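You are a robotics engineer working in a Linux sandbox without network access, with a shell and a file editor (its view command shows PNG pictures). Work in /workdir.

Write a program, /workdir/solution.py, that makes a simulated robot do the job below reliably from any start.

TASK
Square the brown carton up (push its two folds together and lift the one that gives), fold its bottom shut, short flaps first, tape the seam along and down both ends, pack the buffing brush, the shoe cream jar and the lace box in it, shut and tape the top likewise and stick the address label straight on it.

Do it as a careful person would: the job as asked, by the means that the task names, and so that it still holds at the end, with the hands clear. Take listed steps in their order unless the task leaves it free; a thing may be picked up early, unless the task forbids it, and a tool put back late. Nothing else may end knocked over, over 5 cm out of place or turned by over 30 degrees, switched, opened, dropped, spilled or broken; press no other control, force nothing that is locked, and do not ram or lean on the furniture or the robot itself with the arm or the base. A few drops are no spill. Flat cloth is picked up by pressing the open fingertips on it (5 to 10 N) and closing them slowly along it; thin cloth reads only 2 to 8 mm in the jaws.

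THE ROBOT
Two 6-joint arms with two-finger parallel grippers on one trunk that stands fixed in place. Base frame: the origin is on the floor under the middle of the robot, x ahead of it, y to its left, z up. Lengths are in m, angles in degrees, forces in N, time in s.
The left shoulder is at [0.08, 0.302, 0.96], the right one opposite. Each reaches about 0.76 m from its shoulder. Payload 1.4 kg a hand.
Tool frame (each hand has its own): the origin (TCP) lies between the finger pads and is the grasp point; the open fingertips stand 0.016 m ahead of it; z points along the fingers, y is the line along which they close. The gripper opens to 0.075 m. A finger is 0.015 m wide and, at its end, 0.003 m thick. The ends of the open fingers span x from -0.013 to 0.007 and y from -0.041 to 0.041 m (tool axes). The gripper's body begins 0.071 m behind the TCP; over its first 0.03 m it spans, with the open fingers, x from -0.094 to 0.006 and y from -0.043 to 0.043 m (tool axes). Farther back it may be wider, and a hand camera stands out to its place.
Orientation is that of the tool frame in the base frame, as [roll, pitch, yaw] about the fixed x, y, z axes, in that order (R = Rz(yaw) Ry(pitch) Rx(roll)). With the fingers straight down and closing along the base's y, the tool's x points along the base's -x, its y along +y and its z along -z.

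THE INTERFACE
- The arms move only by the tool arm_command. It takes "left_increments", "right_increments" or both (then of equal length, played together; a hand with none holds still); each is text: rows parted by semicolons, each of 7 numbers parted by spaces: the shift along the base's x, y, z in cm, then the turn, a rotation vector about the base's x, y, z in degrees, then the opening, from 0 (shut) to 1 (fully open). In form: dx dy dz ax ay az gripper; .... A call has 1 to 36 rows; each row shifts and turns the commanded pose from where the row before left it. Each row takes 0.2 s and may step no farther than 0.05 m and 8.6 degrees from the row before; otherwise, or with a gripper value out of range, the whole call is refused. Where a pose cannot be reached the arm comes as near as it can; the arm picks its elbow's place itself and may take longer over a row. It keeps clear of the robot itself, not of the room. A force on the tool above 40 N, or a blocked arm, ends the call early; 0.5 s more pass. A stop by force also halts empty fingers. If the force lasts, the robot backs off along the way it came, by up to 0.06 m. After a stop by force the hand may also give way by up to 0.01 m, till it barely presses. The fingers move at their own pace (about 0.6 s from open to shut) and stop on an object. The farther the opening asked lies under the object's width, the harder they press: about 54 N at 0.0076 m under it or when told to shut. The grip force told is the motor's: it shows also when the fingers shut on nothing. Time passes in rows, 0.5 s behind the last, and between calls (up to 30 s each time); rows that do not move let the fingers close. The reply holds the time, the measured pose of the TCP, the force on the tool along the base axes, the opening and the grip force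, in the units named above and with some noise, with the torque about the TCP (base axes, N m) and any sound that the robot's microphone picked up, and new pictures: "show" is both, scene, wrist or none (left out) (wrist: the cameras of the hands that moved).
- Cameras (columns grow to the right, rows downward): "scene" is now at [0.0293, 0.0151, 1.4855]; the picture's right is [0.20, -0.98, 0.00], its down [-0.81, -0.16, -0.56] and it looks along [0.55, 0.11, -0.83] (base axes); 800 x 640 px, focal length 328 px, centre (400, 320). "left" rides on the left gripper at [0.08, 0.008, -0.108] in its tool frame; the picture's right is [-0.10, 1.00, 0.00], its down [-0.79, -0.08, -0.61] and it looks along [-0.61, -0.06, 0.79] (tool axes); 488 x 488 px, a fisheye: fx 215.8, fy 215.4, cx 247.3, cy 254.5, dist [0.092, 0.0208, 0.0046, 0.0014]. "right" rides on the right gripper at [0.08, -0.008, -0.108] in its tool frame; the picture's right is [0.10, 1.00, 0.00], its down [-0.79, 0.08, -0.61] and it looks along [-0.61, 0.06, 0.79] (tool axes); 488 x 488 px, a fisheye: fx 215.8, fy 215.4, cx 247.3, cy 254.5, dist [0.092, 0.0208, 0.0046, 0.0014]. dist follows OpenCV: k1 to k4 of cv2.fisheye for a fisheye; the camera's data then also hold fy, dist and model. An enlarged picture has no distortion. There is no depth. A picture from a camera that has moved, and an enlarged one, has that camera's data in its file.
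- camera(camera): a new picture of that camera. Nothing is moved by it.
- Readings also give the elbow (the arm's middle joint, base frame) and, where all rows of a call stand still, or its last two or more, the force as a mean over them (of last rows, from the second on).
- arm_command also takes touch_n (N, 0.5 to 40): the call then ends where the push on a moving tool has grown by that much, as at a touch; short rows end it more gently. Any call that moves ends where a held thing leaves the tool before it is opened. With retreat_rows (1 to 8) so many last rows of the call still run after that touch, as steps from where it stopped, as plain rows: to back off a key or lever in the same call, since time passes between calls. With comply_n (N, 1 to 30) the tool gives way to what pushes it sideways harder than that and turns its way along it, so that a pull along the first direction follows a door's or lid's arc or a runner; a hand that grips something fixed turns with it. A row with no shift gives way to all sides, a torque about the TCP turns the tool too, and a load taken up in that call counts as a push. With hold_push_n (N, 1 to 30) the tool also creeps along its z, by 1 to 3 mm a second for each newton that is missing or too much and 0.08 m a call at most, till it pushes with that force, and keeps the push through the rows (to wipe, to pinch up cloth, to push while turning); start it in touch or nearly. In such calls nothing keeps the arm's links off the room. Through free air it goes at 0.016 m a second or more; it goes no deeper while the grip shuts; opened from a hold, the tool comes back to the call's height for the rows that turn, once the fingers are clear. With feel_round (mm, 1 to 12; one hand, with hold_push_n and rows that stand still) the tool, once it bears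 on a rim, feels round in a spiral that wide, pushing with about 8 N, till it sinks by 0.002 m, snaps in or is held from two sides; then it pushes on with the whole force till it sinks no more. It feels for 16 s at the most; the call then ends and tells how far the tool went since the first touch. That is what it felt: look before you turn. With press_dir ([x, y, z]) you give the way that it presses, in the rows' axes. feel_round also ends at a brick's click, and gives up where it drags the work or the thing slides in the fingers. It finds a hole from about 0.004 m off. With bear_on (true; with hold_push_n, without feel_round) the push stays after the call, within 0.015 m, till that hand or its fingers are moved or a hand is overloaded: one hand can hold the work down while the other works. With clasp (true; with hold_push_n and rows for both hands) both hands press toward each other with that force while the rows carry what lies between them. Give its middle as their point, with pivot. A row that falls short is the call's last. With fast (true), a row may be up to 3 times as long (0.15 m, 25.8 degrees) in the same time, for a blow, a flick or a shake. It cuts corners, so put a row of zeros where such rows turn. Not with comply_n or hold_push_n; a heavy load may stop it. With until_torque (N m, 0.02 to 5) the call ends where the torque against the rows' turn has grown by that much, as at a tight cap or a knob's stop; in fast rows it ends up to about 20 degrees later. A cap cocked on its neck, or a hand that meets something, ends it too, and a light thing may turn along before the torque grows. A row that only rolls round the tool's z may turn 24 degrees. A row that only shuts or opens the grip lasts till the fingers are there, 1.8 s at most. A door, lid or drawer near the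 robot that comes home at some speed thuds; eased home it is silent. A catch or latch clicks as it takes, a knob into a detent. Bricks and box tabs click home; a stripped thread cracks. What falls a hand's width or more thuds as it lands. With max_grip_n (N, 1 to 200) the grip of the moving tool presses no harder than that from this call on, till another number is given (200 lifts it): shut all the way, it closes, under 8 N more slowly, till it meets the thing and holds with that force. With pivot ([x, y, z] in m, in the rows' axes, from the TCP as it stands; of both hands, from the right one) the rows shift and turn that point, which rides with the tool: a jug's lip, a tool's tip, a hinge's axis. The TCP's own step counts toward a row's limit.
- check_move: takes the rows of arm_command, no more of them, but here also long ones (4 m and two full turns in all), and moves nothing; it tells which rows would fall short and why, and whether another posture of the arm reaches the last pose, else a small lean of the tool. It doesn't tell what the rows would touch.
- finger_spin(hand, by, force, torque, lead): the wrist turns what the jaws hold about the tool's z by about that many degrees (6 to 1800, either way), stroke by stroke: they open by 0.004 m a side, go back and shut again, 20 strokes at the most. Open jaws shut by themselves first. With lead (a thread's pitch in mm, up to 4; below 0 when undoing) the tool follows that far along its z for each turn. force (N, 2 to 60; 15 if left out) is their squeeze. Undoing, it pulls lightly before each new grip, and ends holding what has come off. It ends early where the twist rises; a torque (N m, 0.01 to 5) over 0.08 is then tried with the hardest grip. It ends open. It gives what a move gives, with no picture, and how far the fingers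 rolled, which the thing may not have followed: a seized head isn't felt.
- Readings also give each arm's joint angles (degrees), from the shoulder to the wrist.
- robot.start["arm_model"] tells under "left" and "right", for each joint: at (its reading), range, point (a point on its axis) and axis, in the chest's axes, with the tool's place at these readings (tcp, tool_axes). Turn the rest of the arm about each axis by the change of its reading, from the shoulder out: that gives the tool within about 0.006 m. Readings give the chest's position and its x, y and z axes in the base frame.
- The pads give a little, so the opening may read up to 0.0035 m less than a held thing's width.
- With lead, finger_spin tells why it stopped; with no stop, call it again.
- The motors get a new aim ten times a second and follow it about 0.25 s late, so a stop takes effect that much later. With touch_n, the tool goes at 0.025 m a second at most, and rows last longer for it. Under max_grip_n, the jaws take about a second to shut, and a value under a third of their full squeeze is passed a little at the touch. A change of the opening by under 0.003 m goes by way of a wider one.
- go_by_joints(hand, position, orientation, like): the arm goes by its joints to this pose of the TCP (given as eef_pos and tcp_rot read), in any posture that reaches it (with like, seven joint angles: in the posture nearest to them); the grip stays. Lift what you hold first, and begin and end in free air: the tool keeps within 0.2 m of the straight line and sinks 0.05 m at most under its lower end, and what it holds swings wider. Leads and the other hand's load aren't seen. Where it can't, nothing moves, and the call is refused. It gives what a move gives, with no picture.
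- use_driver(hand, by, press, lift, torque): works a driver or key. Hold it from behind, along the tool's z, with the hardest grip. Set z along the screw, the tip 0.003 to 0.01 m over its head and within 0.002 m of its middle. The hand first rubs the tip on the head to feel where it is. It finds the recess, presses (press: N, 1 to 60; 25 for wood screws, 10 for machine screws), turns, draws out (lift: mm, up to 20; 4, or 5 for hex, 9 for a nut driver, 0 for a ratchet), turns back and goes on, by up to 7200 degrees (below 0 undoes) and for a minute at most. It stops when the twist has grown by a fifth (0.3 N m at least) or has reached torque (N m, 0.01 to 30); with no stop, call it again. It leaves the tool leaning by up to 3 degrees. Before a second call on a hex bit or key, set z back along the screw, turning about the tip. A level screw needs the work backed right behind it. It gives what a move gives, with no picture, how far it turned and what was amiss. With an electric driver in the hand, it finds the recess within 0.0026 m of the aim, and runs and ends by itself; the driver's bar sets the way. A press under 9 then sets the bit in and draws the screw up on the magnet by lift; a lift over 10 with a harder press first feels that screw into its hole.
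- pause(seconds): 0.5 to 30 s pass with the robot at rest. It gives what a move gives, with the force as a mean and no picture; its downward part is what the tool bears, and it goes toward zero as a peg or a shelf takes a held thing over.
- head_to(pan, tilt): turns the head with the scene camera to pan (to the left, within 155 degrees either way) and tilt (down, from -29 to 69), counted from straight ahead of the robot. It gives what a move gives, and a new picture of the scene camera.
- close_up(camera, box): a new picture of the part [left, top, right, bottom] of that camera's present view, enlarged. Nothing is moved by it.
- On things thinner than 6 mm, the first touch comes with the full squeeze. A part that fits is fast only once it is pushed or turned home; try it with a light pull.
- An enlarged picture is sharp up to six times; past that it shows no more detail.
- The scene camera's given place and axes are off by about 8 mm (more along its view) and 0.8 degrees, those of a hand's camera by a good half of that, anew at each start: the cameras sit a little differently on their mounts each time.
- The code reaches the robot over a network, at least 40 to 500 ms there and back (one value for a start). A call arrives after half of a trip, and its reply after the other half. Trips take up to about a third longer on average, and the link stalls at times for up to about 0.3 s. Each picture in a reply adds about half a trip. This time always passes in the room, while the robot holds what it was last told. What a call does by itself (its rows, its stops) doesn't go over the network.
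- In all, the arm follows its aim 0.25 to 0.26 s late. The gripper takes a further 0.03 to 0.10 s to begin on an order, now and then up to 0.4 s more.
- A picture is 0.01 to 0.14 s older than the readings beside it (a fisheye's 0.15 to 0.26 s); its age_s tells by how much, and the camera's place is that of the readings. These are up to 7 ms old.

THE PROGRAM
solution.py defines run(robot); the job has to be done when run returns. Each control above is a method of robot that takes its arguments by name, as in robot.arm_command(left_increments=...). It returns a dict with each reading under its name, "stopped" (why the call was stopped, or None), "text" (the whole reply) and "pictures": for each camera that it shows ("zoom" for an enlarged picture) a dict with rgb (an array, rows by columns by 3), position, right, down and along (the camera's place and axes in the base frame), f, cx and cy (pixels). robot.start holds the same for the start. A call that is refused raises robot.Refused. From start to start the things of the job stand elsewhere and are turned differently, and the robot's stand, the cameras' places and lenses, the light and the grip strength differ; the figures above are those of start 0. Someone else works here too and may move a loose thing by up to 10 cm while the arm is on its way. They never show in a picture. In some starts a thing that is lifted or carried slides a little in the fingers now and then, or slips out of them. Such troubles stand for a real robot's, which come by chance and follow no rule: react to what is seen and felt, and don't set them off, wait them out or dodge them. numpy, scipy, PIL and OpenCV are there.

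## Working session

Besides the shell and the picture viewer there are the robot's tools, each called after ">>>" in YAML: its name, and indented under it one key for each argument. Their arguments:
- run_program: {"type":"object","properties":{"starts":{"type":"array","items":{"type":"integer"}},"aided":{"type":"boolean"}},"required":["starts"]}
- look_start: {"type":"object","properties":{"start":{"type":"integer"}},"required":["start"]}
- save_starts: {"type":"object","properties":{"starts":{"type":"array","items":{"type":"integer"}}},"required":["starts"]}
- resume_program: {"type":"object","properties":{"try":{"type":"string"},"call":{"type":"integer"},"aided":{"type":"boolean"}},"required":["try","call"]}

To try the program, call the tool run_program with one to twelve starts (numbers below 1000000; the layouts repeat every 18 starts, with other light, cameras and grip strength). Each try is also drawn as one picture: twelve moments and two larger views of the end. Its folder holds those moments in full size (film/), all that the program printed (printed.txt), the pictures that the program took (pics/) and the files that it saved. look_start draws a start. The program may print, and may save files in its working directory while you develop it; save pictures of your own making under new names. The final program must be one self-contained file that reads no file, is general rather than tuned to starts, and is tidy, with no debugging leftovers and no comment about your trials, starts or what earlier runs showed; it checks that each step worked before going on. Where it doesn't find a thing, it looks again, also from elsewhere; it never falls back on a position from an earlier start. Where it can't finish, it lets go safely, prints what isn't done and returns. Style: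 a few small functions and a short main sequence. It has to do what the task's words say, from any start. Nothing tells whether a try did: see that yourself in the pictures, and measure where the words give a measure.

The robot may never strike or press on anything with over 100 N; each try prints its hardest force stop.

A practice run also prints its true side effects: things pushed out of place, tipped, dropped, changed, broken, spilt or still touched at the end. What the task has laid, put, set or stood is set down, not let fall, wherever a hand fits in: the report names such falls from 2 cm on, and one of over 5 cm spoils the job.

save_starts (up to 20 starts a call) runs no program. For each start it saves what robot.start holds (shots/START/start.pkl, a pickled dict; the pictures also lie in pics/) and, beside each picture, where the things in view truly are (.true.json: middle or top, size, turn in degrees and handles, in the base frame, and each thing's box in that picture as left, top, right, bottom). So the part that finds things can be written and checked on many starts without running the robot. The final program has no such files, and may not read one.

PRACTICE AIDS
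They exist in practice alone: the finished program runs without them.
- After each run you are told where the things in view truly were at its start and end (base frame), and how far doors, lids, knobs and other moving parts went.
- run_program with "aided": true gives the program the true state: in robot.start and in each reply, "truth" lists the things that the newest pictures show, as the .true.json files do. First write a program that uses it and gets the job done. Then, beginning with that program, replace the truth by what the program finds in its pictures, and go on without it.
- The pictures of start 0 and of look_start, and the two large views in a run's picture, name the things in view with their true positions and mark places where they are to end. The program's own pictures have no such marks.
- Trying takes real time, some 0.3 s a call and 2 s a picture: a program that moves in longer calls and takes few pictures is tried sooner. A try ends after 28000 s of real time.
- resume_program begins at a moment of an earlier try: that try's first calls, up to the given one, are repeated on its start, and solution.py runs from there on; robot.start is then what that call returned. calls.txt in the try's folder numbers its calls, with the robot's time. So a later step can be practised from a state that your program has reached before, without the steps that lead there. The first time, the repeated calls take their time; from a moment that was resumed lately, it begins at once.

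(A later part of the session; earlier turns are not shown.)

View /workdir/v/a.png

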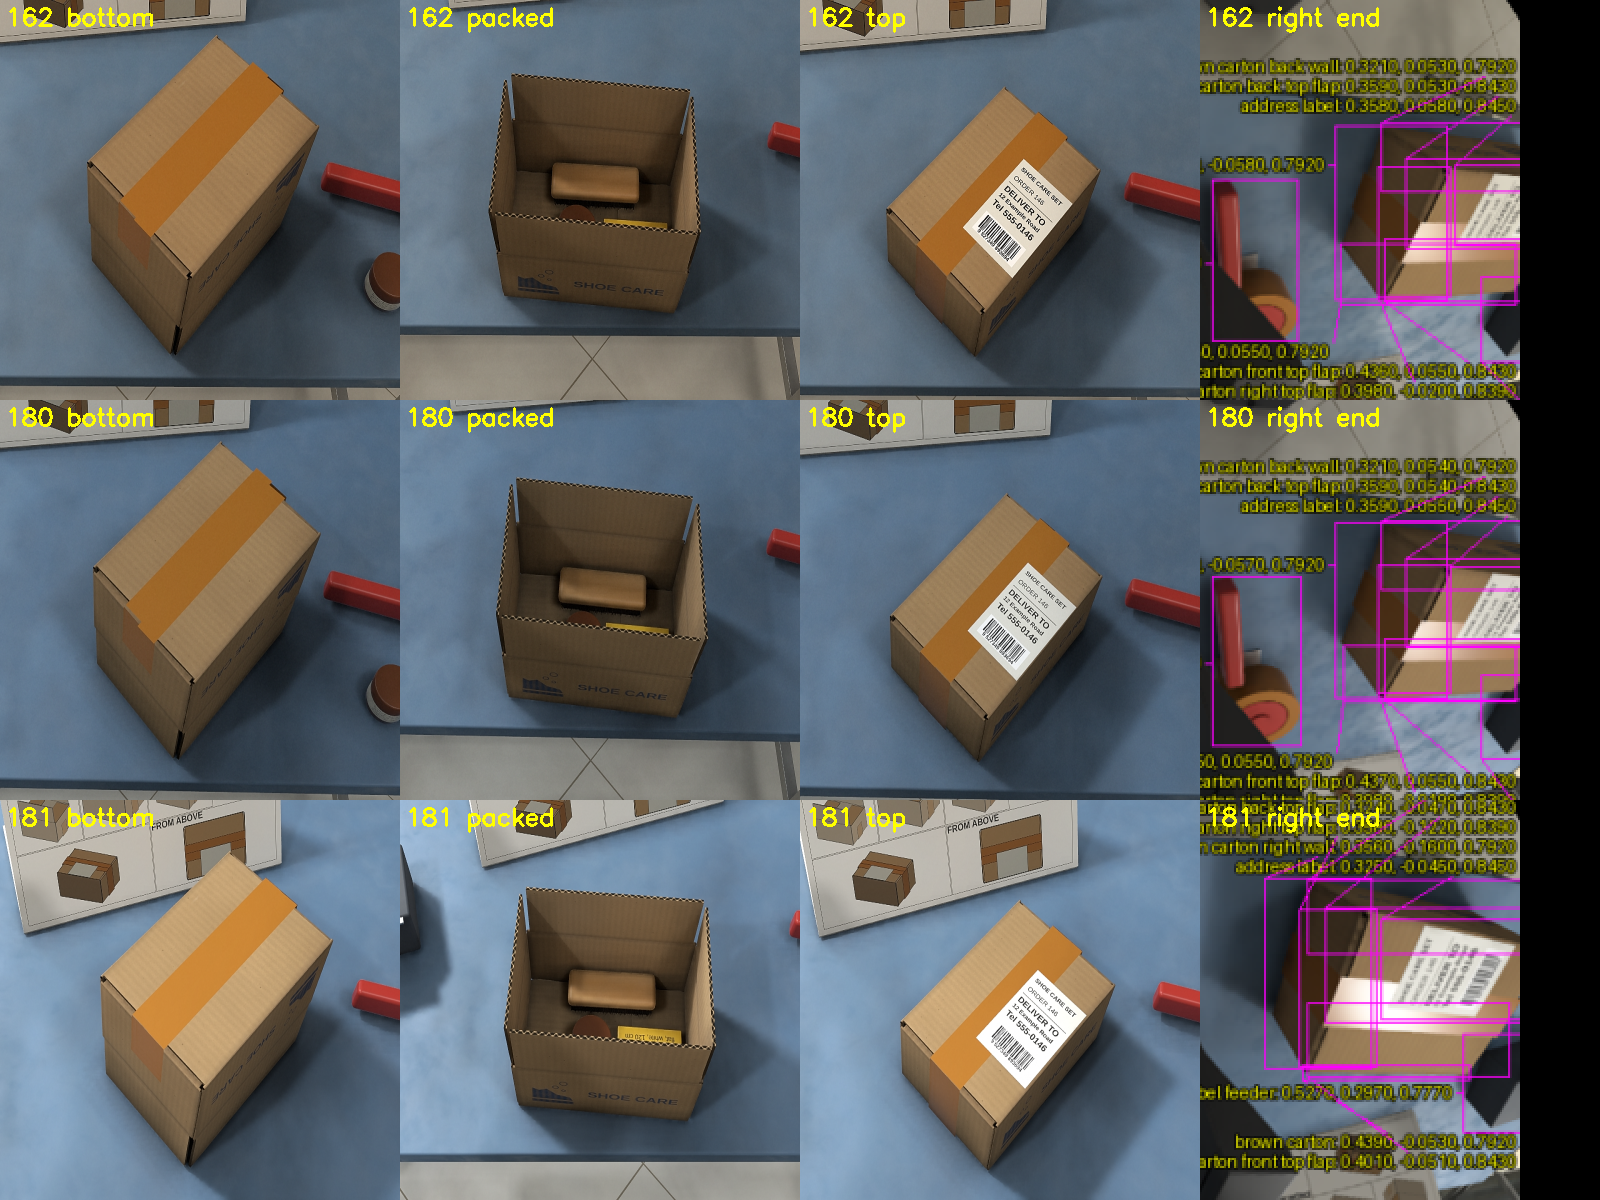

